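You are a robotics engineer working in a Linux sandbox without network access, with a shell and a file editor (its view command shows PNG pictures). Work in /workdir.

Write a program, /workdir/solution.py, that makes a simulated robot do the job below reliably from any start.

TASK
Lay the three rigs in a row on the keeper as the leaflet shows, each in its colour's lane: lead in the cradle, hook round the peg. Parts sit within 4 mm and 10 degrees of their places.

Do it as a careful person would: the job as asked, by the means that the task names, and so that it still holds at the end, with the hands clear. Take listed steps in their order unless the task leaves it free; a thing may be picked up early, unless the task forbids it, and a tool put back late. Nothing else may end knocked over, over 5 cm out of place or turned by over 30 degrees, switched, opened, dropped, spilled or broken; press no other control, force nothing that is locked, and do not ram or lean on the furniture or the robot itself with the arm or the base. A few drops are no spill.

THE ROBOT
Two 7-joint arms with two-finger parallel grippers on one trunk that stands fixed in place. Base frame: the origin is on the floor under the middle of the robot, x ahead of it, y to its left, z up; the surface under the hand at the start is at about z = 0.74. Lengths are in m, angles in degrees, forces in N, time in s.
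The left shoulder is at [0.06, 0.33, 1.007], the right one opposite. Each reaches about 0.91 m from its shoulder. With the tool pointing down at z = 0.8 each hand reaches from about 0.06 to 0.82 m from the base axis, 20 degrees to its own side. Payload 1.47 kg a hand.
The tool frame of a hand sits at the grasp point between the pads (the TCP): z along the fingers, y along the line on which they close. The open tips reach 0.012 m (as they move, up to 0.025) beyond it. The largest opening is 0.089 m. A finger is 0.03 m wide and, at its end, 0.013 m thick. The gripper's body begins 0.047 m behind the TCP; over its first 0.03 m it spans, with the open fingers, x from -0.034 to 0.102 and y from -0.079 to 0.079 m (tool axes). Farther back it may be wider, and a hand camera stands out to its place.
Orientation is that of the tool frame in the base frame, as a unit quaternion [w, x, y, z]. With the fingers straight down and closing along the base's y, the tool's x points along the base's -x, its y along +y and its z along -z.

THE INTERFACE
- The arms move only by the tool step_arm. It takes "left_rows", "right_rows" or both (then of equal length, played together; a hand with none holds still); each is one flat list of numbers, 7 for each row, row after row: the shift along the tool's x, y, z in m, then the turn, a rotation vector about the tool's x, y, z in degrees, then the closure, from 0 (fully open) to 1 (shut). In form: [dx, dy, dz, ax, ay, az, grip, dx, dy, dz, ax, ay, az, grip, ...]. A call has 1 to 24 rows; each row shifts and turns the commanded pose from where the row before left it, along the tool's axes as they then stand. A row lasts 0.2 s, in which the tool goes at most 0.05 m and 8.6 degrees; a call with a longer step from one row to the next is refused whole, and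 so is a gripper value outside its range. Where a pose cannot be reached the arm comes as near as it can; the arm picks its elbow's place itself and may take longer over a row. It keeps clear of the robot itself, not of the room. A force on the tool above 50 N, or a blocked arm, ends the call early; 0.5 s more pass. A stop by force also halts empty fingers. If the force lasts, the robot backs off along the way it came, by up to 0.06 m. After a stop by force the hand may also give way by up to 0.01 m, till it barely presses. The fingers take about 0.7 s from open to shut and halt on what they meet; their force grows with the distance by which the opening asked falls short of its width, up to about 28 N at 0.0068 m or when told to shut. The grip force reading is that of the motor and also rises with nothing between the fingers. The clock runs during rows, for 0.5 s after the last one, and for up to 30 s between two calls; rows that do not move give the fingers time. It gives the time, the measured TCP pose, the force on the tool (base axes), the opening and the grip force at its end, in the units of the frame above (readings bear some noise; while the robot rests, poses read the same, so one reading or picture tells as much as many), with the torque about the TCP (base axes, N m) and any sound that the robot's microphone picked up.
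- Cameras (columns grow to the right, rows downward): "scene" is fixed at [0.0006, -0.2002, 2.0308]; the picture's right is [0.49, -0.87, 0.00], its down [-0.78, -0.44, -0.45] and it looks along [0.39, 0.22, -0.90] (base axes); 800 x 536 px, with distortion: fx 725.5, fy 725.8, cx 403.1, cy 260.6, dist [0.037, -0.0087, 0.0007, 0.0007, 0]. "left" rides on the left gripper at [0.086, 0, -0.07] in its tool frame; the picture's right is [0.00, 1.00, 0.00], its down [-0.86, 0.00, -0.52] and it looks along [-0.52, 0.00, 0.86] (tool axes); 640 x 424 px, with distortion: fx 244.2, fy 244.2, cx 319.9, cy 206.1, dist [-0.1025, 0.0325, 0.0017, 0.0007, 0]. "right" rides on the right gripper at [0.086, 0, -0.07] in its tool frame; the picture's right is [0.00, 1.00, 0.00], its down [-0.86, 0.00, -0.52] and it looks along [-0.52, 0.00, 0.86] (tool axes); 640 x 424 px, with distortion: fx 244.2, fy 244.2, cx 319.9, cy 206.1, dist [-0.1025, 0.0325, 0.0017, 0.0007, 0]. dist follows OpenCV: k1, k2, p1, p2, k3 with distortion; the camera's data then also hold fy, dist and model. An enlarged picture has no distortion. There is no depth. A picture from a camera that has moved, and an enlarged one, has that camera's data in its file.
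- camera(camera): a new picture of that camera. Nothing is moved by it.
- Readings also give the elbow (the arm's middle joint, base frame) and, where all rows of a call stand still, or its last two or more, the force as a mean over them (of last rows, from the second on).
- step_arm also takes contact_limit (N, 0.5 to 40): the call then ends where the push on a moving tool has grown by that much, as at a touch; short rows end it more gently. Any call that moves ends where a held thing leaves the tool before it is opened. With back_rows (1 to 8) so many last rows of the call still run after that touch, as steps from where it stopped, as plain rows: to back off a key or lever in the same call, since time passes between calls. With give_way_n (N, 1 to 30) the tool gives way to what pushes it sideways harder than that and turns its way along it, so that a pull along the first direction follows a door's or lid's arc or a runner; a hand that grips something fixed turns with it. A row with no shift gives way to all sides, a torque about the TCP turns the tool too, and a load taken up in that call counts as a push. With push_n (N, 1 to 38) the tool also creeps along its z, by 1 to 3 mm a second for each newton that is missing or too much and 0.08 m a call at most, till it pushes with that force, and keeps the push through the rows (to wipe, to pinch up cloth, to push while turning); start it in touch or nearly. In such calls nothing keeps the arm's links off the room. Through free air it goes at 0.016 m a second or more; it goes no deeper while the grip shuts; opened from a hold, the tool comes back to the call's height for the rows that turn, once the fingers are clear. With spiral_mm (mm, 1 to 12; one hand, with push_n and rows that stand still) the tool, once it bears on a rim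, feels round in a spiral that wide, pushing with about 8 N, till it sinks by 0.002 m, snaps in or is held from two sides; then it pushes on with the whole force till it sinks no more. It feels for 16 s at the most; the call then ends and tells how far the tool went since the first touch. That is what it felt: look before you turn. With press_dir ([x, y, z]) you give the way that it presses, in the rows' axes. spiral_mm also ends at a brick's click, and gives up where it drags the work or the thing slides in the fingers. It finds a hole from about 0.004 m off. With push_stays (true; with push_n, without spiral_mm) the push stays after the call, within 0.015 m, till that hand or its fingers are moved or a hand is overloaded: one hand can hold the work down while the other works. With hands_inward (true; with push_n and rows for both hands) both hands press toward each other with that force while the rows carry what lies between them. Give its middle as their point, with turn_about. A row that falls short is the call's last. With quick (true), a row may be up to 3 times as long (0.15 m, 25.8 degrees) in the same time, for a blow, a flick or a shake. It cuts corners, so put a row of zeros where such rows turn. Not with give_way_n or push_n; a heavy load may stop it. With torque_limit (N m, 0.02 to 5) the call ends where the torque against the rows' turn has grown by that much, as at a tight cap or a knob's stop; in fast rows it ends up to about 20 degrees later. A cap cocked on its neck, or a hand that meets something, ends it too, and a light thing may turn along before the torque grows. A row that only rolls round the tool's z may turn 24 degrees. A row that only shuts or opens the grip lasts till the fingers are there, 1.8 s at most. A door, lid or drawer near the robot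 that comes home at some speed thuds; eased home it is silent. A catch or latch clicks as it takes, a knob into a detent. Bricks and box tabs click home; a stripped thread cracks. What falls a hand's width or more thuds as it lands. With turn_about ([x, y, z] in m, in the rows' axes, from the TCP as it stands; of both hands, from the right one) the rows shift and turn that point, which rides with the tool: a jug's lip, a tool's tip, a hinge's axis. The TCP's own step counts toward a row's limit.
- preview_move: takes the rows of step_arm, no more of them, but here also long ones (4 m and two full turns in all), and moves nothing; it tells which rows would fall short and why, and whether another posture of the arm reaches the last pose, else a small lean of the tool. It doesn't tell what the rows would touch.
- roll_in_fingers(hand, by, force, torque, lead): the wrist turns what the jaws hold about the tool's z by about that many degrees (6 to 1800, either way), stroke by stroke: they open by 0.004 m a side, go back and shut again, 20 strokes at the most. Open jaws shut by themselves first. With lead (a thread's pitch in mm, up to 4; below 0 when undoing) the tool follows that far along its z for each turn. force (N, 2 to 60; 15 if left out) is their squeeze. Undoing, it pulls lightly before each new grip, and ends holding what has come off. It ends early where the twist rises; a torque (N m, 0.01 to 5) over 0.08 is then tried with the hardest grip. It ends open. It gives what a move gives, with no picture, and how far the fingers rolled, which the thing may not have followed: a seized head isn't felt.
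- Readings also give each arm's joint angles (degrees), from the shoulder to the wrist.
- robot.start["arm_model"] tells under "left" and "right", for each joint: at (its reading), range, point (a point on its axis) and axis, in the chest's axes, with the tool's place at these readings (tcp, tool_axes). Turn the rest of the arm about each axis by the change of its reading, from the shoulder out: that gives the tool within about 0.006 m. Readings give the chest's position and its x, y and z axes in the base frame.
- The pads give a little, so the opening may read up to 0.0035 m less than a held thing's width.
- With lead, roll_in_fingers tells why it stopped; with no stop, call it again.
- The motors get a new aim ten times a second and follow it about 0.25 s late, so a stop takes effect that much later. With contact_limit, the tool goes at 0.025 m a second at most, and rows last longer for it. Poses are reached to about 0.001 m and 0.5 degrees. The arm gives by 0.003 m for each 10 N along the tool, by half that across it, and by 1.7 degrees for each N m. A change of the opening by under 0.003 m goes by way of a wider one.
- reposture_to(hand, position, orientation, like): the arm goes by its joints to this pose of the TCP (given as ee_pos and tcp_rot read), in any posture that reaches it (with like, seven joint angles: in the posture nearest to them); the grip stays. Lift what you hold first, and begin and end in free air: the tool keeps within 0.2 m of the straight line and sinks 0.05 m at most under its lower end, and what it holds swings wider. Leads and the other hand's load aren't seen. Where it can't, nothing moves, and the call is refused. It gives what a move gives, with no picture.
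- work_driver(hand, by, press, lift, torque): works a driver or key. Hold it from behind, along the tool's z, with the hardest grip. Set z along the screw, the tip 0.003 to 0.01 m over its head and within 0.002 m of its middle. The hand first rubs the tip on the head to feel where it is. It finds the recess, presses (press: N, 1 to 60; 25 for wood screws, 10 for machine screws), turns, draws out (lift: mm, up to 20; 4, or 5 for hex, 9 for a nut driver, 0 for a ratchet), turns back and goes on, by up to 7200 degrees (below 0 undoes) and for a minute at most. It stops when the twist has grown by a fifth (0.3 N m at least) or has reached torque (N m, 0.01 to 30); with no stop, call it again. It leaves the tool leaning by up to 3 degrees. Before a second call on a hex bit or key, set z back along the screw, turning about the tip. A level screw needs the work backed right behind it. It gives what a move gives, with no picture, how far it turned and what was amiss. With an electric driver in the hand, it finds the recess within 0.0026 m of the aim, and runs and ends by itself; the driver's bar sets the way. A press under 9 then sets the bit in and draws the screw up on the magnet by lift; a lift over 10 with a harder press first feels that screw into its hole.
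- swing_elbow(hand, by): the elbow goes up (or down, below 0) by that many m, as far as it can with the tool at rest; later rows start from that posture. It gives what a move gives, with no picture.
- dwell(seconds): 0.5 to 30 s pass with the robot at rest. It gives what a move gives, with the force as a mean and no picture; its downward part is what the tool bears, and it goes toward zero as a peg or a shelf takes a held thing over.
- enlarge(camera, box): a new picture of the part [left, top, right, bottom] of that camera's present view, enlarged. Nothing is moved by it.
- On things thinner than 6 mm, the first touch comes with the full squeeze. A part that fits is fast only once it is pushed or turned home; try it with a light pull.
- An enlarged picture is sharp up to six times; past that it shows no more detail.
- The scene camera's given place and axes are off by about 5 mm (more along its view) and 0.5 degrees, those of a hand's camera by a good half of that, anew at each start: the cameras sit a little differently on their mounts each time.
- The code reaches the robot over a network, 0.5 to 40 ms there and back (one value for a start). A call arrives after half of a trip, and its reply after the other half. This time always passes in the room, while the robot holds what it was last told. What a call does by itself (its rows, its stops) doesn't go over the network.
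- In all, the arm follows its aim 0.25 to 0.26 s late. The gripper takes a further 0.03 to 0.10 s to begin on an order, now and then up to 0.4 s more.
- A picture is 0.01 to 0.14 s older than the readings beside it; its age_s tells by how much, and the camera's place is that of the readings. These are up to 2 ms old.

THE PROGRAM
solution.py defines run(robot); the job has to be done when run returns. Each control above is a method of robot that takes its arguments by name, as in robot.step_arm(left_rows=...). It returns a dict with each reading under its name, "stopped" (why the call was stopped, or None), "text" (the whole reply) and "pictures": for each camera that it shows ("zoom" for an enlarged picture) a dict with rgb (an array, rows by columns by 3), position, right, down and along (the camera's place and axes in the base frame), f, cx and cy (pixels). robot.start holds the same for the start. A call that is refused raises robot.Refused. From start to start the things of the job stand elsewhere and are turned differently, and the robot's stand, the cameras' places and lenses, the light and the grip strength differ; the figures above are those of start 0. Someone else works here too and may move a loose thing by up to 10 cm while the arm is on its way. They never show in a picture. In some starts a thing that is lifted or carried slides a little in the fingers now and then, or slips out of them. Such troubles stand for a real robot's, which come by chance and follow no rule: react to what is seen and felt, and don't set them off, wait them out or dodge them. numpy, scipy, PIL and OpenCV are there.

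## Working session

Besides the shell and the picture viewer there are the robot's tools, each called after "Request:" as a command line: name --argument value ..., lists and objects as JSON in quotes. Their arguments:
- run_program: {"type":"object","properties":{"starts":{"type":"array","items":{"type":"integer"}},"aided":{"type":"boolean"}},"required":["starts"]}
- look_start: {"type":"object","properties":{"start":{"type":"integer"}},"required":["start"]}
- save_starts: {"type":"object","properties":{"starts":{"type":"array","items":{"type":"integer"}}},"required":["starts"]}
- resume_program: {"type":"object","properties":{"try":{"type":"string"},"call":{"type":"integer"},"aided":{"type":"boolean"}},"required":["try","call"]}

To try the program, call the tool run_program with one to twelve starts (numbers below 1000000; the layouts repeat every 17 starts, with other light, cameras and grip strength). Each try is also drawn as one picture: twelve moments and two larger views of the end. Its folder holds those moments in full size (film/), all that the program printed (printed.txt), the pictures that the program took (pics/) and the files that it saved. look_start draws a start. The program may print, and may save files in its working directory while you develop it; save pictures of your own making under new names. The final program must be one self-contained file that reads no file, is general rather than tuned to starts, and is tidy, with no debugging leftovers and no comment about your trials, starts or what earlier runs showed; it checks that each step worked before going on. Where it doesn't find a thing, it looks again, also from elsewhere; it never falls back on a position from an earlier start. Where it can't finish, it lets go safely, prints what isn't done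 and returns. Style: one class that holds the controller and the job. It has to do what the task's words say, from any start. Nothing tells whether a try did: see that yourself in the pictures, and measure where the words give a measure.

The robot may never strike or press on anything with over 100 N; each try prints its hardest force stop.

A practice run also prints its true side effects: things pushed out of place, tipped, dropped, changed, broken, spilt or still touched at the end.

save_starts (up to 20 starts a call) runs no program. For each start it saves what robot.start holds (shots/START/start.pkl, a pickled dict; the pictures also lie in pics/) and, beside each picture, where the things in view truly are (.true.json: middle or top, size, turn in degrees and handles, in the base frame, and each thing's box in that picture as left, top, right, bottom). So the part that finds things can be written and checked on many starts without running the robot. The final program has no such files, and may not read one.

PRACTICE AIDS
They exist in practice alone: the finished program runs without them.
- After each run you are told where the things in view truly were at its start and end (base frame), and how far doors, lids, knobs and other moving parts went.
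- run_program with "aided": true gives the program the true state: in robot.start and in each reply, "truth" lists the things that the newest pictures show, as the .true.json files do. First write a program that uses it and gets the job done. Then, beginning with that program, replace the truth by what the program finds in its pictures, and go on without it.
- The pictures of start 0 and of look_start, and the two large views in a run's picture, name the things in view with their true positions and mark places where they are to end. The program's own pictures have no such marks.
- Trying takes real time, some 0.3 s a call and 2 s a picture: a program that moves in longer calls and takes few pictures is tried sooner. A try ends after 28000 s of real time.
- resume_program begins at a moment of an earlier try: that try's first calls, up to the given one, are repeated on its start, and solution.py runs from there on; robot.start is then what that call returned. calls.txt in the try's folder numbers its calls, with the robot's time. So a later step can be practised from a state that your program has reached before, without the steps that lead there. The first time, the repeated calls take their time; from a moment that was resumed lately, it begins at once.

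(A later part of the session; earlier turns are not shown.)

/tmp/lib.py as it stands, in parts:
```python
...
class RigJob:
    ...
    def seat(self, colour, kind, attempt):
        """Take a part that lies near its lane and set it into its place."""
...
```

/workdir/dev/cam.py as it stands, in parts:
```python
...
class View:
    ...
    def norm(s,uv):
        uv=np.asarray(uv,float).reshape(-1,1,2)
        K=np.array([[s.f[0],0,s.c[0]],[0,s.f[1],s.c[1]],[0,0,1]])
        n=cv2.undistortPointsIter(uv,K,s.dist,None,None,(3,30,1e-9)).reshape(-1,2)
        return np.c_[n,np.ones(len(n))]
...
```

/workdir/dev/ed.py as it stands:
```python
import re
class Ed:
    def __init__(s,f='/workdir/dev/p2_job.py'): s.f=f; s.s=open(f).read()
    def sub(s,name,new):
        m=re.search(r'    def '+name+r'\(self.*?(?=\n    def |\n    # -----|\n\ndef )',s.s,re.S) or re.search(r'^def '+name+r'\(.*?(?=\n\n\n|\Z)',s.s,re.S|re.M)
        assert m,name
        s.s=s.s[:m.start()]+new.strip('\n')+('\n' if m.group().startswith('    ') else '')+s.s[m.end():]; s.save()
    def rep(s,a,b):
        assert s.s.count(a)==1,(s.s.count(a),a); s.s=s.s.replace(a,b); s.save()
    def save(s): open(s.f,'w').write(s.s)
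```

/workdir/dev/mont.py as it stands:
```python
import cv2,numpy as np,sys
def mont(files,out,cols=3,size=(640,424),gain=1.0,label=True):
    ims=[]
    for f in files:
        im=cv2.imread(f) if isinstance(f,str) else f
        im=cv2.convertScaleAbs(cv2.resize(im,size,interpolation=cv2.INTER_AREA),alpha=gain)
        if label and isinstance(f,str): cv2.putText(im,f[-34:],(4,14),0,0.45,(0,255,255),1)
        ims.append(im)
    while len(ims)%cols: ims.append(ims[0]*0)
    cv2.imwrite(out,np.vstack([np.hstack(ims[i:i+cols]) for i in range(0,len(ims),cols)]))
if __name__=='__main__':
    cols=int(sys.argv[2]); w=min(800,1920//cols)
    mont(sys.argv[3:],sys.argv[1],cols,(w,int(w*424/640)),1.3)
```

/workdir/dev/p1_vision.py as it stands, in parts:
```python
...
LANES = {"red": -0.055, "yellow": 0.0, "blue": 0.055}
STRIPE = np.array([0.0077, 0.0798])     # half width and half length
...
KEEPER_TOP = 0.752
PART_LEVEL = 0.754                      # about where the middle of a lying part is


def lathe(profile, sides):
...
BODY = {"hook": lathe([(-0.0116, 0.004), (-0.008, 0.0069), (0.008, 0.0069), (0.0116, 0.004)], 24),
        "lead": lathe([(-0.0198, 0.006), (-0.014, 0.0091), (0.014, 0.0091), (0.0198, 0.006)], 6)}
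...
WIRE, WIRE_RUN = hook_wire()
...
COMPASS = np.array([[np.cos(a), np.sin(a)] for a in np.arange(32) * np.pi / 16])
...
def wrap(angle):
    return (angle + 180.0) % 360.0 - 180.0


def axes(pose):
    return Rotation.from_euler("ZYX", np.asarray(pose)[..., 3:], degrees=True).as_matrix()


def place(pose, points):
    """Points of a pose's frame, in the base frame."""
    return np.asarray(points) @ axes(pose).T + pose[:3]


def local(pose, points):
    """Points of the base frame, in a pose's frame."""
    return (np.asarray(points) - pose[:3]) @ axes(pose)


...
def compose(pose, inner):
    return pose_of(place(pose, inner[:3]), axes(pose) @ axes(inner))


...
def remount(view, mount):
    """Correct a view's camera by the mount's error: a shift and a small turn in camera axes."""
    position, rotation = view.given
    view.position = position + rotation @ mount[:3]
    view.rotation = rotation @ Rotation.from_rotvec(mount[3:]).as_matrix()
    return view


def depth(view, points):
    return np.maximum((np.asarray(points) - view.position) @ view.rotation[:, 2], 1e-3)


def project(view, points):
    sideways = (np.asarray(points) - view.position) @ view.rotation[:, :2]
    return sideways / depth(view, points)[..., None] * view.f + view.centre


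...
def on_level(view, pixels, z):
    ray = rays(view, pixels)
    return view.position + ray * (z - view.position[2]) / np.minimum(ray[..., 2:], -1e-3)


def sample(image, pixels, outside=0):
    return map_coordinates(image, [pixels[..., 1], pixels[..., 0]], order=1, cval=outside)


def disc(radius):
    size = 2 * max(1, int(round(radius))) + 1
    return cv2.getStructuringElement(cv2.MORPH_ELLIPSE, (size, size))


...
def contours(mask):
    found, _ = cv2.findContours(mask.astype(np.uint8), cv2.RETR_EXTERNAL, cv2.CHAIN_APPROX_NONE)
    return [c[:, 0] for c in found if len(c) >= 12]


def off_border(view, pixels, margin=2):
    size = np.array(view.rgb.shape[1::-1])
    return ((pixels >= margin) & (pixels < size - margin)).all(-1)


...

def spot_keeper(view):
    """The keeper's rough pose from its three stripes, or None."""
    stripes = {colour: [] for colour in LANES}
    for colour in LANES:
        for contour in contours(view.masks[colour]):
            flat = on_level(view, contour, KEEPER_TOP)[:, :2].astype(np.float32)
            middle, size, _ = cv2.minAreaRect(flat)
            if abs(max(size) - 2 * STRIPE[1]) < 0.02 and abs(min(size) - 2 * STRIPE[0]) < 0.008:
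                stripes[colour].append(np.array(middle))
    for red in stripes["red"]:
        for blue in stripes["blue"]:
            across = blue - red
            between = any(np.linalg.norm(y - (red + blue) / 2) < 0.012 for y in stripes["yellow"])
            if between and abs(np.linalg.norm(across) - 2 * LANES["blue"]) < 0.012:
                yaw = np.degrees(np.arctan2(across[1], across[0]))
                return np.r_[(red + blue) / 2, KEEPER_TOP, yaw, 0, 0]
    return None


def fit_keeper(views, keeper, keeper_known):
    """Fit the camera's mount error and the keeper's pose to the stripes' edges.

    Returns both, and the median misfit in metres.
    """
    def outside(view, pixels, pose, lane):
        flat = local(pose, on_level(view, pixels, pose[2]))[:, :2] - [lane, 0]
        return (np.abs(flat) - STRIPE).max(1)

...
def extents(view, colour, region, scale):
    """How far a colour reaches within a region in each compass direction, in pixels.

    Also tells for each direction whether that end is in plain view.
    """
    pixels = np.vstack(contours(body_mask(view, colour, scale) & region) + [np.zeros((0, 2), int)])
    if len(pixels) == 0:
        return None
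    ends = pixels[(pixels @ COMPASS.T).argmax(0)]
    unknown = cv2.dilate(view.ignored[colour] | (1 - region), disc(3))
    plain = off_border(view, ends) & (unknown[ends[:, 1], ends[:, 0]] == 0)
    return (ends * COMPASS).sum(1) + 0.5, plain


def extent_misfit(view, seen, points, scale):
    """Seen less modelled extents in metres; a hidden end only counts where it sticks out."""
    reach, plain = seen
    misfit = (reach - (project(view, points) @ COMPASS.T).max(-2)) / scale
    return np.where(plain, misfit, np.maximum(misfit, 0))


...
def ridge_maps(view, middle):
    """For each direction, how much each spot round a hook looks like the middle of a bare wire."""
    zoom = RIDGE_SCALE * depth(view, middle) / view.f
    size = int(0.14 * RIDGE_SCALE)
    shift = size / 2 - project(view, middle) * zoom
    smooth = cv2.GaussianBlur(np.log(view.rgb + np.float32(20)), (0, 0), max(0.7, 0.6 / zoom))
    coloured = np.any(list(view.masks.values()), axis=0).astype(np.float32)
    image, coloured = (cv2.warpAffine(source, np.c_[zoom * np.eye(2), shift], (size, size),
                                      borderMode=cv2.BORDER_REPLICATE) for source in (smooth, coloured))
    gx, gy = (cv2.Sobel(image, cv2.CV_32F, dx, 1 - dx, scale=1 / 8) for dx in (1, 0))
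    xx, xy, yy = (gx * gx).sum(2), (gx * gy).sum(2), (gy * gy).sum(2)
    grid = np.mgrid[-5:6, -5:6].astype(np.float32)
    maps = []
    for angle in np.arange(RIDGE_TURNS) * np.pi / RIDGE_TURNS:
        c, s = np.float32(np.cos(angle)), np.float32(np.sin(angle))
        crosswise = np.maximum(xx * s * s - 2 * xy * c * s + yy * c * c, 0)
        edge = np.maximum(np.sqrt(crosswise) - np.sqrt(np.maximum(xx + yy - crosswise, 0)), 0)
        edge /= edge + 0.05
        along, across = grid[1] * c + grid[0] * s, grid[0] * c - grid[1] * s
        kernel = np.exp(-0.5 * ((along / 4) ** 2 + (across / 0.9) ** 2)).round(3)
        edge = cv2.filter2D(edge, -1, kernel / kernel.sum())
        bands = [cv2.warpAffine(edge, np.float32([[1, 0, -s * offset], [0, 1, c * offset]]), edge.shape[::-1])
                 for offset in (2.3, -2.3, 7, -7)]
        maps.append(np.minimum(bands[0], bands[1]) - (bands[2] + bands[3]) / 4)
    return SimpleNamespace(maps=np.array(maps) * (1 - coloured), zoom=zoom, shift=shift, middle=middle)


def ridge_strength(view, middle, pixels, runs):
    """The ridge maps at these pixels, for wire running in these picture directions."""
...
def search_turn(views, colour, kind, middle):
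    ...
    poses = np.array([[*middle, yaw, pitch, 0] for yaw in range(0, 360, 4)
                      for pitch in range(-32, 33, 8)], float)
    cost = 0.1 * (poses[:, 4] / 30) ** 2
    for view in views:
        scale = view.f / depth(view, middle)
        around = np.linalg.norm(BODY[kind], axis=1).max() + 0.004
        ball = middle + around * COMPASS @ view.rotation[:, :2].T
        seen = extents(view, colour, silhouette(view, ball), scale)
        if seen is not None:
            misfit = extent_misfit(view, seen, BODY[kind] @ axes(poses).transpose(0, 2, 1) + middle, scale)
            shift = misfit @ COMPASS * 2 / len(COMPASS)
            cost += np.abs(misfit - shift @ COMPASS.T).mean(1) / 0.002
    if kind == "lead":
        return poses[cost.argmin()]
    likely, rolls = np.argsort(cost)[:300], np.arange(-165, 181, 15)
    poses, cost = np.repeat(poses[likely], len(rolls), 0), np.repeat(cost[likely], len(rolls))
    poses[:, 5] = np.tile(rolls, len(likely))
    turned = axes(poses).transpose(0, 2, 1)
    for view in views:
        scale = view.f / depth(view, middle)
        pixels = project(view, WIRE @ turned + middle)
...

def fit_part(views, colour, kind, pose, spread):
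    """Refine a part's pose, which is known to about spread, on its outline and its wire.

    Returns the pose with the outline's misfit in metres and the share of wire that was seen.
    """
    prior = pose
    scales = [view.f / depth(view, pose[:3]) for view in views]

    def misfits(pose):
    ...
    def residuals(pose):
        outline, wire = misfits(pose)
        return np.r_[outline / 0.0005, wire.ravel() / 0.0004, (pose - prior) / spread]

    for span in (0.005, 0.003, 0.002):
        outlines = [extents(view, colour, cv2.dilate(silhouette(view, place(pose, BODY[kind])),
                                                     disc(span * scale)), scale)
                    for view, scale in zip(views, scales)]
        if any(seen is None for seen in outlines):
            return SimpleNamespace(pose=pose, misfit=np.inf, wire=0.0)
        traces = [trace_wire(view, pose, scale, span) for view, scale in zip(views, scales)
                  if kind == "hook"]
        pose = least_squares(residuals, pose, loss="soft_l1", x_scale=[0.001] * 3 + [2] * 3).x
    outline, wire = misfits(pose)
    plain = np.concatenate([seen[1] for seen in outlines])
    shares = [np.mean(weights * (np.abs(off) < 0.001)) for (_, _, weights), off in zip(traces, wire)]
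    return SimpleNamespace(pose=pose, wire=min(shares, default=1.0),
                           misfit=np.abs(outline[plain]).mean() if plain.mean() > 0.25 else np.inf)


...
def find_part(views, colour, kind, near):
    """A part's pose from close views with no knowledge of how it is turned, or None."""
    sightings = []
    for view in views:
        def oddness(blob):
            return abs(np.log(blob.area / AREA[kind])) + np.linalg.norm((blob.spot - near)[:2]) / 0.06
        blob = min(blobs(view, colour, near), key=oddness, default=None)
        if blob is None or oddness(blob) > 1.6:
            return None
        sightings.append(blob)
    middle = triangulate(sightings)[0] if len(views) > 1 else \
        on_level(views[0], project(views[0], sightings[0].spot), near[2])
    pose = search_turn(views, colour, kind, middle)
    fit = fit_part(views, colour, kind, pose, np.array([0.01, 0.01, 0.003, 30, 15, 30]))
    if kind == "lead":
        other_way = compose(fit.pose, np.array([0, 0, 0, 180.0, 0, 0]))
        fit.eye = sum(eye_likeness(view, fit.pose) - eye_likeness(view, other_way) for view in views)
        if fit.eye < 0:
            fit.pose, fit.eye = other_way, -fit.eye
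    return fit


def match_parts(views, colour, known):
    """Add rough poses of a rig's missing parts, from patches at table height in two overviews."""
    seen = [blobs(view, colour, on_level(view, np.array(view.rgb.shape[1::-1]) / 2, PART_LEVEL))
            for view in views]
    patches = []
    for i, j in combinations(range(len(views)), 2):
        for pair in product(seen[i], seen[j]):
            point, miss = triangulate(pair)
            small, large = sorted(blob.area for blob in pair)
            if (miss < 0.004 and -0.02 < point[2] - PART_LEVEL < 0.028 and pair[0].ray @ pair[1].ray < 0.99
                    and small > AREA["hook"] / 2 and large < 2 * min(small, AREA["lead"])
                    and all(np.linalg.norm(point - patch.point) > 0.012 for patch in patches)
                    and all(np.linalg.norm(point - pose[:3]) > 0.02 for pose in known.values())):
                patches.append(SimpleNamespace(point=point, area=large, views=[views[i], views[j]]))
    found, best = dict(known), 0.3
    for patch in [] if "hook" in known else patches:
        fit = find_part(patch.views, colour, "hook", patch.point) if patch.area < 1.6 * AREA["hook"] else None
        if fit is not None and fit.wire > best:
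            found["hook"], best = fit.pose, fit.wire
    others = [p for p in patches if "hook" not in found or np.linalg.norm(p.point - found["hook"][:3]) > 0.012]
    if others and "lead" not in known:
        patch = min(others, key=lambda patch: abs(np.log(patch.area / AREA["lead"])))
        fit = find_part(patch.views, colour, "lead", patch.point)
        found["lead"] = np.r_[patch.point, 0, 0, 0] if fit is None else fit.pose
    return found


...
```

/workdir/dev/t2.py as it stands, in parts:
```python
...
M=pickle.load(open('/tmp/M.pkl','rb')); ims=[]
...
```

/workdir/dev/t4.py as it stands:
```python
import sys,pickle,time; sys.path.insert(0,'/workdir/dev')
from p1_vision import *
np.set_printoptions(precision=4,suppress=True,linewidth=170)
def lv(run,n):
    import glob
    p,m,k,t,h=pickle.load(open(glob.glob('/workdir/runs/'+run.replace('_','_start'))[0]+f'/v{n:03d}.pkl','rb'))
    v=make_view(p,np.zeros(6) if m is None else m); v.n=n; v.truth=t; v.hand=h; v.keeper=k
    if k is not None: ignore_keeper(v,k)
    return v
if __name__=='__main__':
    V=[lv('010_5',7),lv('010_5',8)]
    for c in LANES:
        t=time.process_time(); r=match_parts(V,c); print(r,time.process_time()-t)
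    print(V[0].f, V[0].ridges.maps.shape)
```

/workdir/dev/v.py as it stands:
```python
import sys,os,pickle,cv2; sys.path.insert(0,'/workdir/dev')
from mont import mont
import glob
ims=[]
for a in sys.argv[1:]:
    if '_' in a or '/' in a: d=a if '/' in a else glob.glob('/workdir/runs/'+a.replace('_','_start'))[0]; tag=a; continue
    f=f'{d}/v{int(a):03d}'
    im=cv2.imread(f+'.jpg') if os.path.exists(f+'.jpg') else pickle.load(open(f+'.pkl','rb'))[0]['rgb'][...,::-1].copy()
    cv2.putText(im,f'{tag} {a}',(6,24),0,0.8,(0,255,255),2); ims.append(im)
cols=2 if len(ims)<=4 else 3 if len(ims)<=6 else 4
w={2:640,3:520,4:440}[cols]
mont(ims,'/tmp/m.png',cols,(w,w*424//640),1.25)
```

```bash
cd /workdir && cat > /tmp/e.py <<'E'
import sys; sys.path.insert(0,'/workdir/dev')
from ed import Ed
v=Ed('/workdir/dev/p1_vision.py')
v.rep('''PART_LEVEL = 0.754                      # about where the middle of a lying part is
''','''PART_LEVEL = 0.754                      # about where the middle of a lying part is
RESTING_ROLL = 14.0                     # a lying hook leans on its point
''')
v.sub('spot_keeper','''
def spot_keeper(view):
    """The keeper's rough pose from any two of its stripes, or None."""
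    stripes = {colour: [] for colour in LANES}
    for colour in LANES:
        for contour in contours(cv2.morphologyEx(view.masks[colour].astype(np.uint8), cv2.MORPH_CLOSE, disc(3))):
            flat = on_level(view, contour, KEEPER_TOP)[:, :2].astype(np.float32)
            middle, size, _ = cv2.minAreaRect(flat)
            if abs(max(size) - 2 * STRIPE[1]) < 0.012 and abs(min(size) - 2 * STRIPE[0]) < 0.008:
                stripes[colour].append(np.array(middle))
    for one, other in (("red", "blue"), ("red", "yellow"), ("yellow", "blue")):
        for start, end in product(stripes[one], stripes[other]):
            across = (end - start) / (LANES[other] - LANES[one])
            if abs(np.linalg.norm(across) - 1) < 0.1:
                yaw = np.degrees(np.arctan2(across[1], across[0]))
                return np.r_[start - LANES[one] * across, KEEPER_TOP, yaw, 0, 0]
    return None
''')
v.sub('fit_keeper','''
def fit_keeper(views, mount, keeper, free):
    """Fit a camera's mount error and the keeper's pose, as far as named in free, to the stripes' edges.

    Returns both, and the median misfit in metres.
    """
    def outside(view, pixels, pose, lane):
        flat = local(pose, on_level(view, pixels, pose[2]))[:, :2] - [lane, 0]
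        return (np.abs(flat) - STRIPE).max(1)

    def misfits(x, edges):
        pose = keeper + np.r_[x[6:10], 0, 0]
        return np.concatenate([outside(remount(view, mount + x[:6]), pixels, pose, lane)
                               - x[10] * depth(view, pose[:3]) / view.f
                               for view, pixels, lane in edges])

    spread = np.r_[[0.003] * 3, [0.006] * 3, [0.02, 0.02, 0.0005, 3.0], 1.0]
    for name, entries in (("mount", [0, 1, 2, 3, 4, 5, 8]), ("keeper", [6, 7, 8, 9])):
        spread[entries] *= 1.0 if name in free else 1e-3
    x, edges = np.zeros(11), []
    for view in views:
        for colour, lane in LANES.items():
            pixels = np.vstack(contours(view.masks[colour]) + [np.zeros((0, 2))])[::4]
            pixels = pixels[off_border(view, pixels)]
            edges.append((view, pixels[np.abs(misfits(x, [(view, pixels, lane)])) < 0.015], lane))
    if sum(len(pixels) for _, pixels, _ in edges) < 150:
        return mount, keeper, np.inf
    for scatter in (0.008, 0.003, 0.001, 0.0005, 0.0003, 0.0003):
        weights = 1 / (1 + (misfits(x, edges) / scatter) ** 2) / 0.0006
        x = least_squares(lambda x: np.r_[misfits(x, edges) * weights, x / spread], x, x_scale=spread).x
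    return mount + x[:6], keeper + np.r_[x[6:10], 0, 0], np.median(np.abs(misfits(x, edges)))
''')
v.rep('''    if len(pixels) == 0:
        return None
    ends''','''    if len(pixels) == 0:
        return np.full(len(COMPASS), -1e6), np.zeros(len(COMPASS), bool)
    ends''')
v.rep('''        if seen is not None:
            misfit = extent_misfit(view, seen, BODY[kind] @ axes(poses).transpose(0, 2, 1) + middle, scale)
            shift = misfit @ COMPASS * 2 / len(COMPASS)
            cost += np.abs(misfit - shift @ COMPASS.T).mean(1) / 0.002
''','''        misfit = extent_misfit(view, seen, BODY[kind] @ axes(poses).transpose(0, 2, 1) + middle, scale)
        shift = misfit @ COMPASS * 2 / len(COMPASS)
        cost += np.abs(misfit - shift @ COMPASS.T).mean(1) / 0.002
''')
v.rep('''def fit_part(views, colour, kind, pose, spread):''','''def search_wire(view, colour, near):
    """The likeliest pose of a hook lying flat round a place, also with its bead on a like colour."""
    steps = np.arange(-0.036, 0.0361, 0.0012)
    shifts = np.array([[x, y, 0] for x in steps for y in steps])
    coloured = sample(view.masks[colour].astype(np.float32), project(view, near + shifts)) > 0.5
    shifts = np.vstack([shifts[coloured], np.zeros(3)])
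    best, most = None, -np.inf
    for yaw, roll in product(range(0, 360, 5), (RESTING_ROLL, 180 - RESTING_ROLL)):
        pose = np.r_[near, yaw, 0, roll]
        wire = place(pose, WIRE)
        runs = project(view, place(pose, WIRE + 0.001 * WIRE_RUN)) - project(view, wire)
        scores = np.minimum(ridge_strength(view, near, project(view, wire + shifts[:, None]), runs), 0.2).mean(1)
        if scores.max() > most:
            best, most = pose + np.r_[shifts[scores.argmax()], 0, 0, 0], scores.max()
    return best


def fit_part(views, colour, kind, pose, spread=(0.01, 0.01, 0.003, 30, 15, 30)):''')
v.rep('''        if any(seen is None for seen in outlines):
            return SimpleNamespace(pose=pose, misfit=np.inf, wire=0.0)
''','')
v.rep('''    return SimpleNamespace(pose=pose, wire=min(shares, default=1.0),
                           misfit=np.abs(outline[plain]).mean() if plain.mean() > 0.25 else np.inf)''','''    unseen = 0.0 if min(shares, default=0) > 0.7 else np.inf
    return SimpleNamespace(pose=pose, wire=min(shares, default=1.0),
                           misfit=np.abs(outline[plain]).mean() if plain.mean() > 0.25 else unseen)''')
v.rep('''    fit = fit_part(views, colour, kind, pose, np.array([0.01, 0.01, 0.003, 30, 15, 30]))
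''','''    fit = fit_part(views, colour, kind, pose)
''')
v.rep('''def match_parts(views, colour, known):''','''def measure_part(views, colour, kind, expected):
    """The best fit of a part round an expected pose, or None, and whether it can be trusted."""
    def tries():
        if kind == "hook":
            yield fit_part(views, colour, kind, expected)
        yield find_part(views, colour, kind, expected[:3])
        if kind == "hook":
            # A hook that creeps between the views fits the last one only.
            pose = search_wire(views[-1], colour, expected[:3])
            yield fit_part(views, colour, kind, pose)
            for fit in (fit_part(views[-1:], colour, kind, pose, (0.01, 0.01, 0.001, 30, 5, 10)),
                        find_part(views[-1:], colour, kind, expected[:3])):
                yield fit if fit is not None and abs(fit.pose[2] - expected[2]) < 0.005 else None

    def worth(fit):
        return fit.wire + (fit.misfit < 0.0007 and abs(fit.pose[4]) < 35)

    fits = []
    for fit in filter(None, tries()):
        fits.append(fit)
        if worth(fit) > 1.85:
            break
    best = max(fits, key=worth, default=None)
    return best, best is not None and worth(best) > 1.55


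def match_parts(views, colour, known):''')
E
python3 /tmp/e.py && cat > /tmp/a.py <<'E'
import sys,time,re; sys.path.insert(0,'/workdir/dev')
from t4 import *
def tr(v,colour,kind):
    t={x['name']:x for x in v.truth}.get(colour + (" beaded hook" if kind == "hook" else " lead weight"))
    if not t: return None
    a = np.radians(t["yaw"]); c = np.array(t["centre"])
    if kind == "hook": c = c + 0.0122 * np.array([np.cos(a), np.sin(a), 0]) - 0.0092 * np.array([-np.sin(a), np.cos(a), 0]) * np.cos(np.radians(t["tilt"]))
    return np.r_[c,wrap(t['yaw']+180),0,t['tilt']]
for s in (4,5,6,7,8,9,14,16):
    L=open(f'/workdir/runs/012_start{s}/log.txt').read()
    for a,b in re.findall(r'fit \[(\d+), (\d+)\] red hook',L):
        if int(a)<20: continue
        V=[lv(f'012_{s}',int(n)) for n in (a,b)]; T=tr(V[1],'red','hook')
        if T is None: continue
        k=V[0].keeper; seat=compose(k,np.array([-0.055,0.104,0.007,90,0,0]))
        exp=seat if np.linalg.norm(T[:2]-seat[:2])<0.02 else np.r_[T[0]+0.012,T[1]-0.01,0.759,90,0,14]
        t=time.process_time(); f,ok=measure_part(V,'red','hook',exp)
        print(s,a,ok,'d',((f.pose-T)[:3]*1000).round(1),'yaw %.0f p %.0f r %.0f t%d m%.2f w%.2f'%(wrap(f.pose[3]-T[3]),f.pose[4],wrap(f.pose[5]),T[5],f.misfit*1000,f.wire),'moved %.1f'%(1000*np.linalg.norm((T-tr(V[0],'red','hook'))[:2])) if tr(V[0],'red','hook') is not None else '','%.1fs'%(time.process_time()-t), 'seat' if exp is seat else '')
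E
python3 /tmp/a.py
```

```text
5 24 True d [ 0.  -1.8  0.9] yaw 1 p -2 r 20 t14 m0.15 w0.90 moved 0.0 1.2s 
5 27 True d [ 0.1 -1.9 -0.6] yaw -2 p 9 r -10 t0 m0.13 w0.82 moved 0.0 1.8s seat
5 29 True d [-0.4 -1.7 -0.4] yaw -1 p 9 r 4 t0 m0.17 w0.91 moved 0.0 2.3s seat
5 31 True d [-0.2 -1.8 -0.2] yaw -1 p 13 r 7 t0 m0.19 w0.95 moved 0.0 2.1s seat
5 33 True d [ 0.  -1.6 -0.5] yaw -0 p 2 r -25 t0 m0.13 w0.86 moved 0.0 0.6s seat
5 41 True d [-0.5 -0.9 -0. ] yaw -0 p -1 r 0 t0 m0.18 w0.95 moved 0.0 0.4s seat
5 43 True d [-0.5 -0.8  0.3] yaw 0 p -1 r 0 t0 m0.17 w0.95 moved 0.0 0.4s seat
5 45 True d [-0.1 -1.7 -1.2] yaw -1 p 10 r 7 t0 m0.11 w1.00 moved 0.0 2.0s seat
5 47 True d [-0.7 -0.9  0.9] yaw -0 p -1 r 1 t0 m0.17 w0.95 moved 0.0 0.4s seat
6 23 True d [-1.5 -0.4  5.6] yaw -1 p 23 r -3 t22 m0.38 w0.91 moved 0.0 3.6s 
6 35 True d [-1.3 -0.4  5.2] yaw -1 p 23 r -3 t22 m0.38 w0.86 moved 0.0 3.3s 
6 59 False d [-7.3 -2.4  8.8] yaw 131 p 6 r 158 t22 minf w0.45 moved 0.0 4.6s 
6 70 True d [-1.7 -0.2  6.2] yaw -2 p 23 r -1 t22 m0.39 w1.00 moved 0.0 3.6s 
7 24 True d [-1.  -0.2  0.4] yaw 1 p -1 r 14 t14 m0.18 w1.00 moved 0.0 1.1s 
7 27 True d [-1.2  0.3 -1. ] yaw -2 p 5 r -2 t0 m0.31 w0.86 moved 0.0 2.2s seat
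7 29 True d [-1.3  0.7 -0. ] yaw -1 p 2 r -1 t0 m0.18 w0.91 moved 0.0 1.2s seat
7 32 True d [-1.9  0.9  0.6] yaw -1 p 1 r -21 t15 m0.21 w0.92 moved 0.0 2.2s seat
7 34 True d [-1.2  0.1 -0.9] yaw -1 p 2 r -13 t15 m0.26 w0.86 moved 0.0 0.8s seat
7 36 True d [-1.7  1.6  2.7] yaw -2 p 1 r 0 t0 m0.44 w0.95 moved 0.0 2.7s seat
7 44 True d [-1.5  0.1  1.5] yaw -0 p 0 r 15 t13 m0.32 w0.91 moved 0.0 2.3s 
7 46 True d [-0.7  0.6  0.3] yaw 0 p -1 r 16 t13 m0.23 w0.95 moved 0.0 1.0s 
7 52 True d [-1.3  0.5  1.1] yaw -0 p -0 r 15 t13 m0.34 w0.91 moved 0.0 2.7s 
7 54 True d [-1.1  0.4  1.1] yaw -0 p -1 r 17 t13 m0.28 w0.95 moved 0.0 2.7s 
7 60 True d [-1.5  0.2  1.6] yaw -1 p -0 r 16 t13 m0.38 w0.86 moved 0.0 2.9s 
7 62 True d [-0.7  0.7  0.8] yaw 0 p -1 r 16 t13 m0.26 w0.95 moved 0.0 2.5s 
9 24 True d [-2.1  0.3  2.5] yaw -1 p 4 r 15 t14 m0.15 w0.85 moved 0.0 1.1s 
9 27 True d [-1.4  0.1 -0.8] yaw 0 p -1 r -11 t0 m0.17 w0.86 moved 0.0 0.5s seat
9 29 True d [-1.5 -0.2 -1.8] yaw -0 p 2 r -22 t0 m0.16 w0.91 moved 0.0 0.5s seat
9 31 True d [-1.3 -0.  -1. ] yaw -1 p 2 r -22 t0 m0.20 w0.91 moved 0.0 0.4s seat
9 33 True d [-1.5  0.2 -1. ] yaw -1 p 1 r -24 t2 m0.14 w0.91 moved 0.0 2.0s seat
9 41 True d [-0.9 -0.2 -1.7] yaw -1 p 1 r -21 t0 m0.17 w0.91 moved 0.0 0.6s seat
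9 43 True d [-1.   1.3 -1.2] yaw -0 p -2 r 1 t0 m0.24 w0.91 moved 0.0 0.4s seat
9 45 True d [-1.3  0.4 -2.8] yaw 0 p -2 r -5 t11 m0.21 w1.00 moved 0.0 0.4s seat
9 47 True d [-1.4 -0.1 -1.6] yaw -2 p 4 r -22 t0 m0.15 w0.91 moved 0.0 0.5s seat
14 24 True d [-1.6  0.1  1.4] yaw 0 p 0 r 12 t14 m0.19 w0.88 moved 0.0 1.2s 
14 39 True d [-1.3 -0.4  1.7] yaw 0 p 0 r 12 t14 m0.17 w0.95 moved 0.0 1.1s 
14 42 True d [-0.9 -0.6 -1.2] yaw 0 p 2 r -11 t0 m0.20 w0.91 moved 0.0 0.5s seat
14 44 True d [-0.7 -0.5 -0.9] yaw -0 p -1 r 4 t0 m0.13 w0.95 moved 0.0 2.2s seat
14 46 True d [-1.  -0.4 -1. ] yaw -1 p 4 r -19 t0 m0.23 w0.86 moved 0.0 0.5s seat
14 48 True d [-0.5 -0.4 -1.1] yaw -1 p 2 r -23 t0 m0.18 w0.86 moved 0.0 0.4s seat
16 30 True d [0.2 0.5 2.1] yaw 0 p -3 r 161 t166 m0.31 w0.91 moved 0.0 1.2s 
16 32 True d [0.5 0.2 1. ] yaw -0 p -1 r 166 t166 m0.27 w0.86 moved 0.0 2.8s 
16 40 True d [-0.1  0.5  1.6] yaw 0 p 0 r 167 t166 m0.29 w1.00 moved 0.0 1.2s 
16 42 True d [1.  1.2 1.4] yaw 1 p -0 r 167 t166 m0.20 w1.00 moved 0.0 1.1s 
16 44 True d [1.  1.3 1. ] yaw 0 p 0 r 168 t166 m0.20 w1.00 moved 0.0 1.1s 
16 46 True d [1.3 1.5 0.7] yaw 0 p 0 r 169 t166 m0.20 w1.00 moved 0.0 1.2s 
```

```bash
cd /workdir && python3 dev/v.py 012_9 29 30 012_5 27 28
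```

```text
(no output)
```

View /tmp/m.png

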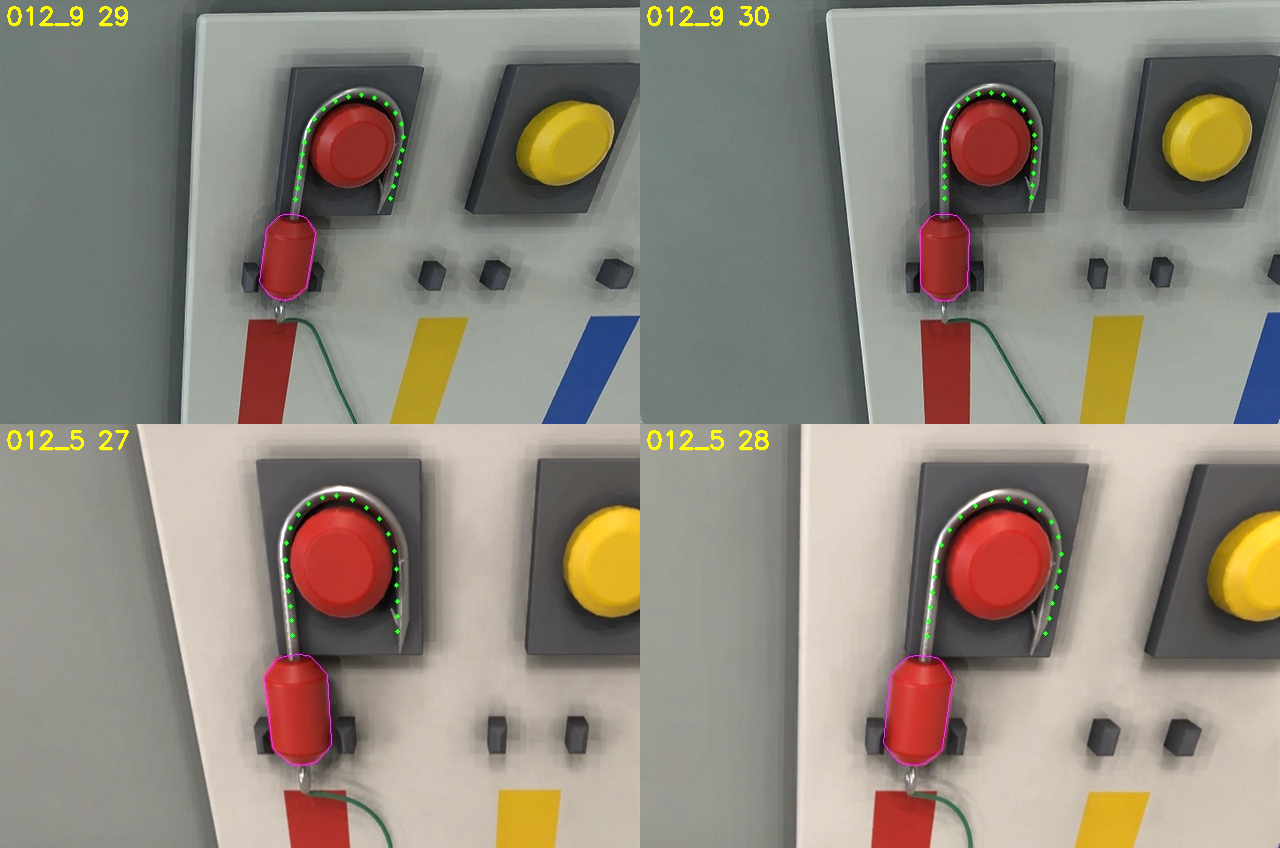

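```bash
cd /workdir && python3 - <<'E'
import sys; sys.path.insert(0,'/workdir/dev')
from ed import Ed
v=Ed('/workdir/dev/p1_vision.py')
v.rep('''    gx, gy = (cv2.Sobel(image, cv2.CV_32F, dx, 1 - dx, scale=1 / 8) for dx in (1, 0))
''','''    bare = 1 - cv2.dilate(coloured, disc(2))
    gx, gy = (cv2.Sobel(image, cv2.CV_32F, dx, 1 - dx, scale=1 / 8) * bare[..., None] for dx in (1, 0))
''')
E
python3 /tmp/a.py | awk '{$3="";print}' | cut -c1-90 | paste - - | column -t -s$'\t'; cat dev/t2.py | head -30
```

```text
from t1 import *
from mont import mont
import os
M=pickle.load(open('/tmp/M.pkl','rb')); ims=[]
kind=sys.argv[1]; out=[]
for s in range(17):
    T=pickle.load(open(f'data/s{s}/truth.pkl','rb')); line=f'{s:2d}'
    for c in LANES:
        t=T[c+(' beaded hook' if kind=='hook' else ' lead weight')]
        ce=np.array(t['centre']); a=np.radians(t['yaw'])
        right=np.linalg.norm(ce[:2]-[.06,-.33])<.66
        near=ce+(0.0122*np.array([np.cos(a),np.sin(a),0])-0.009*np.array([-np.sin(a),np.cos(a),0])+[0,0,.002] if kind=='hook' else 0)
        V=[make_view(pic(f'data/s{s}/{c}_{kind}{i}.pkl'),M[s] if right else np.zeros(6)) for i in range(2)]
        t0=time.time(); f=find_part(V,c,kind,np.r_[near[:2]+0.005,PART_LEVEL]); dt=time.time()-t0
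        if f is None: line+=' | none'; ims+=[v.rgb[...,::-1] for v in V]; continue
        R=axes(f.pose); tilt=np.degrees(np.arccos(R[2,2]))
        dy=wrap(f.pose[3]-t['yaw']-180)
        line+=f" | {'R' if right else 'L'} dy{dy:.0f} p{f.pose[4]:.0f} r{f.pose[5]:.0f} t{tilt:.0f}/{t['tilt']} m{f.misfit*1000:.2f} w{getattr(f,'eye',f.wire):.2f}"
        ims+=[draw(v,kind,f.pose) for v in V]; out.append((s,c,f))
    print(line,round(dt,1))
pickle.dump(ims,open(f'/tmp/ims_{kind}.pkl','wb'))bash: column: command not found
```

```bash
cd /workdir && python3 /tmp/a.py | grep -E "seat|False" | cut -c1-90; cd dev; python3 - <<'E'
import os; print(os.path.exists('/tmp/M.pkl'))
E
cd ..; python3 dev/t2.py hook 2>&1 | cut -c1-150
```

```text
5 27 True d [-0.3 -1.1  1.4] yaw -0 p 0 r -6 t0 m0.16 w0.86 moved 0.0 0.6s seat
5 29 True d [-0.5 -1.2  0.8] yaw -0 p 2 r -14 t0 m0.18 w1.00 moved 0.0 0.5s seat
5 31 True d [-0.4 -1.6  0.6] yaw 0 p 3 r -13 t0 m0.24 w1.00 moved 0.0 0.6s seat
5 33 True d [-0.1 -1.3  0.4] yaw 1 p 1 r -13 t0 m0.14 w0.95 moved 0.0 0.5s seat
5 41 True d [-0.5 -0.7 -0.3] yaw 0 p -5 r -1 t0 m0.27 w0.87 moved 0.0 2.3s seat
5 43 True d [-0.4 -0.6 -0.2] yaw 2 p -3 r -7 t0 m0.21 w0.87 moved 0.0 0.5s seat
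5 45 True d [-0.  -1.3  0.5] yaw 1 p 0 r -12 t0 m0.14 w0.95 moved 0.0 0.5s seat
5 47 True d [-0.7 -0.5  0. ] yaw 0 p -5 r -2 t0 m0.21 w0.82 moved 0.0 2.2s seat
6 59 False d [-3.4  0.4 11.7] yaw -6 p 35 r 1 t22 m0.68 w0.63 moved 0.0 4.8s 
7 27 True d [-1.2  0.3 -1. ] yaw -2 p 5 r -2 t0 m0.31 w0.86 moved 0.0 2.3s seat
7 29 True d [-1.3  0.5 -0.4] yaw -0 p 2 r -1 t0 m0.18 w0.91 moved 0.0 1.1s seat
7 32 True d [-1.9  0.9  0.6] yaw -2 p 2 r -21 t15 m0.21 w0.92 moved 0.0 2.0s seat
7 34 True d [-1.1  0.  -1.1] yaw -1 p 3 r -13 t15 m0.23 w0.86 moved 0.0 0.7s seat
7 36 True d [-1.7  1.6  2.6] yaw -2 p 1 r -0 t0 m0.44 w0.91 moved 0.0 2.7s seat
9 27 True d [-1.4  0.7  0.6] yaw 0 p -1 r -7 t0 m0.20 w0.95 moved 0.0 0.5s seat
9 29 True d [-1.7  0.5 -0.2] yaw 0 p 1 r -12 t0 m0.21 w0.95 moved 0.0 0.5s seat
9 31 True d [-1.5  0.5  0.3] yaw 0 p -1 r -11 t0 m0.17 w0.95 moved 0.0 0.4s seat
9 33 True d [-1.6  0.6 -0.1] yaw 0 p -0 r -10 t2 m0.19 w0.86 moved 0.0 0.5s seat
9 41 True d [-1.1  0.5 -0.2] yaw -0 p 1 r -12 t0 m0.21 w0.95 moved 0.0 0.5s seat
9 43 True d [-1.   1.4 -1.5] yaw 1 p -4 r -7 t0 m0.28 w0.85 moved 0.0 0.4s seat
9 45 True d [-1.2  0.5 -3. ] yaw 1 p -4 r -8 t11 m0.23 w0.86 moved 0.0 0.4s seat
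9 47 True d [-1.5  0.5 -0.4] yaw -1 p 1 r -13 t0 m0.18 w0.91 moved 0.0 0.6s seat
14 42 True d [-0.9 -0.1 -0.1] yaw 0 p -1 r -5 t0 m0.21 w0.86 moved 0.0 0.5s seat
14 44 True d [-0.8  0.  -0.4] yaw -0 p 1 r -14 t0 m0.19 w0.95 moved 0.0 0.6s seat
14 46 True d [-1.2  0.1  0.2] yaw 0 p 0 r -12 t0 m0.22 w0.95 moved 0.0 0.5s seat
14 48 True d [-0.7  0.1  0. ] yaw -0 p 0 r -13 t0 m0.19 w1.00 moved 0.0 0.5s seat
True
 0 | R dy1 p-0 r15 t15/13 m0.17 w1.00 | L dy0 p-3 r17 t18/13 m0.68 w0.64 | R dy1 p-0 r14 t14/13 m0.26 w1.00 0.5
 1 | L dy2 p6 r14 t15/14 m1.80 w0.67 | R dy-0 p12 r-104 t104/105 m0.24 w0.79 | R dy-0 p-0 r16 t16/14 m0.27 w1.00 0.7
 2 | R dy-5 p21 r-19 t28/18 m3.36 w0.52 | R dy-5 p12 r-18 t21/14 m2.99 w0.50 | L dy-1 p3 r14 t14/13 m1.30 w0.61 0.7
 3 | L dy-2 p10 r-58 t58/54 m0.77 w0.86 | R dy-0 p-1 r14 t14/13 m0.38 w0.83 | R dy-1 p-0 r15 t15/13 m0.34 w0.92 0.6
 4 | R dy-1 p-10 r11 t15/9 m0.30 w1.00 | R dy1 p-4 r2 t4/5 m0.27 w1.00 | R dy-0 p-1 r14 t14/14 m0.64 w0.77 0.7
 5 | R dy-1 p-0 r16 t16/13 m0.13 w1.00 | R dy-1 p-1 r17 t17/13 m0.27 w1.00 | R dy1 p-5 r17 t18/13 m0.44 w1.00 0.7
 6 | R dy-111 p-4 r25 t26/14 m0.25 w0.76 | R dy1 p4 r-6 t7/0 m0.36 w1.00 | R dy-1 p-1 r13 t13/11 m0.37 w1.00 0.8
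 7 | L dy-0 p-1 r9 t9/13 m0.48 w0.77 | R dy-0 p-1 r18 t18/13 m0.18 w0.91 | R dy-0 p-0 r15 t15/13 m0.16 w1.00 0.7
 8 | R dy-1 p-1 r17 t17/13 m0.46 w1.00 | L dy-1 p-2 r24 t24/13 m0.77 w0.55 | R dy-1 p-0 r14 t14/13 m0.32 w1.00 0.7
 9 | L dy0 p1 r14 t14/13 m0.75 w0.59 | R dy0 p-1 r17 t17/13 m0.16 w1.00 | L dy-1 p11 r15 t19/13 m0.96 w0.45 0.8
10 | R dy0 p0 r14 t14/13 m0.20 w0.94 | R dy0 p0 r15 t15/14 m0.20 w1.00 | L dy-0 p-8 r0 t8/9 m0.40 w0.77 0.7
11 | L dy-2 p11 r-52 t53/49 m0.54 w0.82 | R dy2 p23 r-27 t35/34 m0.44 w0.95 | R dy0 p0 r13 t13/13 m0.18 w1.00 0.7
12 | R dy0 p-1 r38 t38/38 m0.16 w0.88 | R dy0 p-0 r13 t13/13 m0.28 w1.00 | R dy-1 p-1 r13 t13/13 m0.29 w1.00 0.7
13 | L dy1 p5 r-11 t12/0 m0.85 w0.36 | R dy-1 p-0 r0 t1/1 m0.28 w0.95 | R dy-0 p-1 r14 t14/13 m0.28 w1.00 0.9
14 | L dy-1 p4 r11 t11/13 m0.19 w1.00 | R dy-1 p-1 r16 t16/13 m0.43 w0.95 | L dy3 p2 r1 t3/13 m2.17 w0.45 0.6
15 | L dy-0 p8 r13 t15/9 m2.33 w0.68 | R dy-1 p-1 r15 t15/13 m0.21 w1.00 | L dy-1 p-14 r44 t45/38 m2.01 w0.41 0.5
16 | R dy0 p-1 r13 t14/11 m0.40 w0.95 | R dy-0 p-1 r-17 t17/15 m0.25 w1.00 | R dy-0 p-1 r16 t16/13 m0.32 w1.00 0.8
```

```bash
cd /workdir && python3 - <<'E'
import sys; sys.path.insert(0,'/workdir/dev')
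from t4 import *
from mont import mont
ims=[]
for r,n in (('012_9',45),('012_9',46),('012_9',43),('012_9',44),('012_9',33),('012_9',34),('012_5',41),('012_5',42)):
    v=lv(r,n); c=project(v,place(v.keeper,[-0.055+0.008,0.122,0.008])).astype(int); h=int(0.036*v.f/depth(v,place(v.keeper,[-0.055,0.122,0.008])))
    im=v.rgb[max(c[1]-h,0):c[1]+h,max(c[0]-h,0):c[0]+h,::-1].copy(); ims.append(im)
mont(ims,'/tmp/m.png',4,(400,400),1.3)
E
```

```text
(no output)
```

View /tmp/m.png

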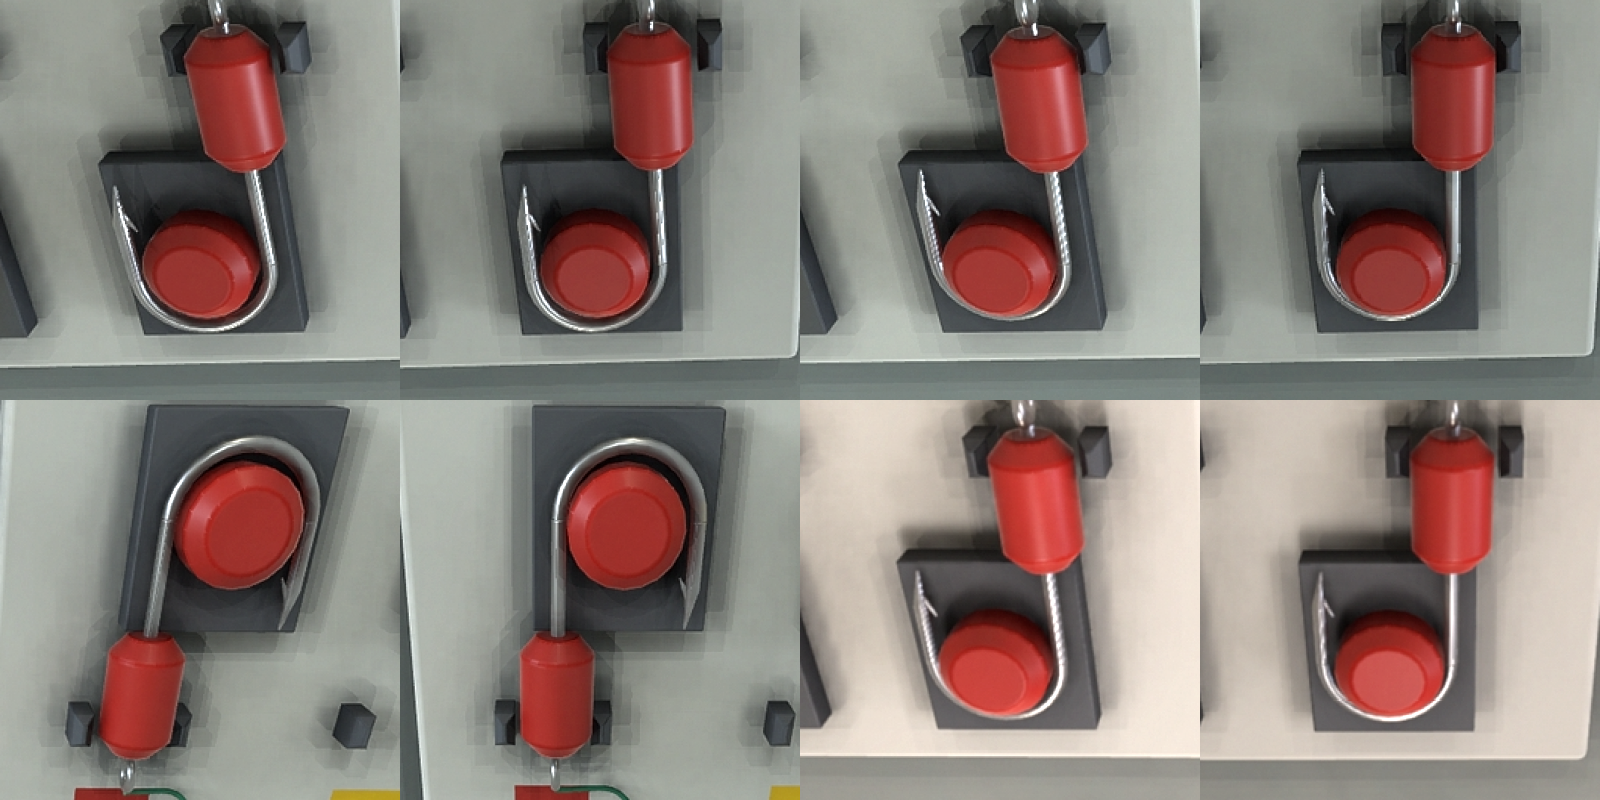

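```bash
cd /workdir && sed -e 's/t=time.process_time(); f,ok=measure_part(V,.red.,.hook.,exp)/t=time.process_time(); f,ok=fit_part(V,"red","hook",exp,(0.003,0.003,0.001,5,1,1)),1/' /tmp/a.py > /tmp/b.py && python3 /tmp/b.py | grep seat | cut -c1-70
```

```text
5 27 1 d [-0.2 -1.1  1.4] yaw 0 p -0 r -2 t0 m0.17 w0.82 moved 0.0 0.4
5 29 1 d [-0.5 -1.2  0.8] yaw 0 p 0 r -8 t0 m0.17 w0.91 moved 0.0 0.5s
5 31 1 d [-0.3 -1.6  0.6] yaw 1 p 1 r -9 t0 m0.25 w1.00 moved 0.0 0.6s
5 33 1 d [-0.1 -1.2  0.5] yaw 1 p -0 r -9 t0 m0.14 w0.95 moved 0.0 0.5
5 41 1 d [-0.5 -0.8 -0.1] yaw 1 p -4 r -4 t0 m0.22 w0.86 moved 0.0 0.5
5 43 1 d [-0.5 -0.7  0. ] yaw 1 p -4 r -4 t0 m0.21 w0.91 moved 0.0 0.5
5 45 1 d [-0.  -1.2  0.6] yaw 1 p -0 r -9 t0 m0.13 w0.95 moved 0.0 0.6
5 47 1 d [-0.6 -0.8  0.7] yaw 1 p -3 r -3 t0 m0.22 w0.83 moved 0.0 0.5
7 27 1 d [ 0.6 -0.4 -2.3] yaw 27 p -2 r -1 t0 m0.38 w0.28 moved 0.0 0.
7 29 1 d [ 0.4  0.  -1.1] yaw 26 p -0 r -0 t0 m0.82 w0.29 moved 0.0 0.
7 32 1 d [-0.7 -0.3 -2.9] yaw 0 p -1 r -3 t15 m0.23 w0.74 moved 0.0 0.
7 34 1 d [-1.  -0.  -1.5] yaw -0 p 0 r -5 t15 m0.23 w0.73 moved 0.0 0.
7 36 1 d [-1.6  1.   0.2] yaw -2 p 0 r 0 t0 m0.73 w0.91 moved 0.0 0.7s
9 27 1 d [-1.4  0.7  0.6] yaw 0 p -1 r -4 t0 m0.20 w0.95 moved 0.0 0.5
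9 29 1 d [-1.7  0.6 -0. ] yaw 0 p -0 r -8 t0 m0.21 w0.95 moved 0.0 0.5
9 31 1 d [-1.5  0.5  0.3] yaw 0 p -1 r -6 t0 m0.16 w0.86 moved 0.0 0.4
9 33 1 d [-1.6  0.6  0. ] yaw 0 p -1 r -6 t2 m0.19 w0.86 moved 0.0 0.4
9 41 1 d [-1.1  0.5 -0.1] yaw -0 p -0 r -8 t0 m0.20 w0.95 moved 0.0 0.
9 43 1 d [-1.   1.2 -1. ] yaw 1 p -5 r -4 t0 m0.29 w0.85 moved 0.0 0.6
9 45 1 d [-1.3  0.4 -2.7] yaw 1 p -5 r -5 t11 m0.24 w0.85 moved 0.0 0.
9 47 1 d [-1.6  0.5 -0.3] yaw -1 p -0 r -8 t0 m0.17 w0.95 moved 0.0 0.
14 42 1 d [-0.9 -0.1 -0.1] yaw 0 p -1 r -2 t0 m0.20 w0.86 moved 0.0 0.
14 44 1 d [-0.8  0.  -0.3] yaw 0 p -0 r -8 t0 m0.17 w0.95 moved 0.0 0.
14 46 1 d [-1.2  0.1  0.3] yaw 0 p -1 r -7 t0 m0.21 w0.95 moved 0.0 0.
14 48 1 d [-0.7  0.1  0.1] yaw -0 p -1 r -9 t0 m0.19 w1.00 moved 0.0 0
```

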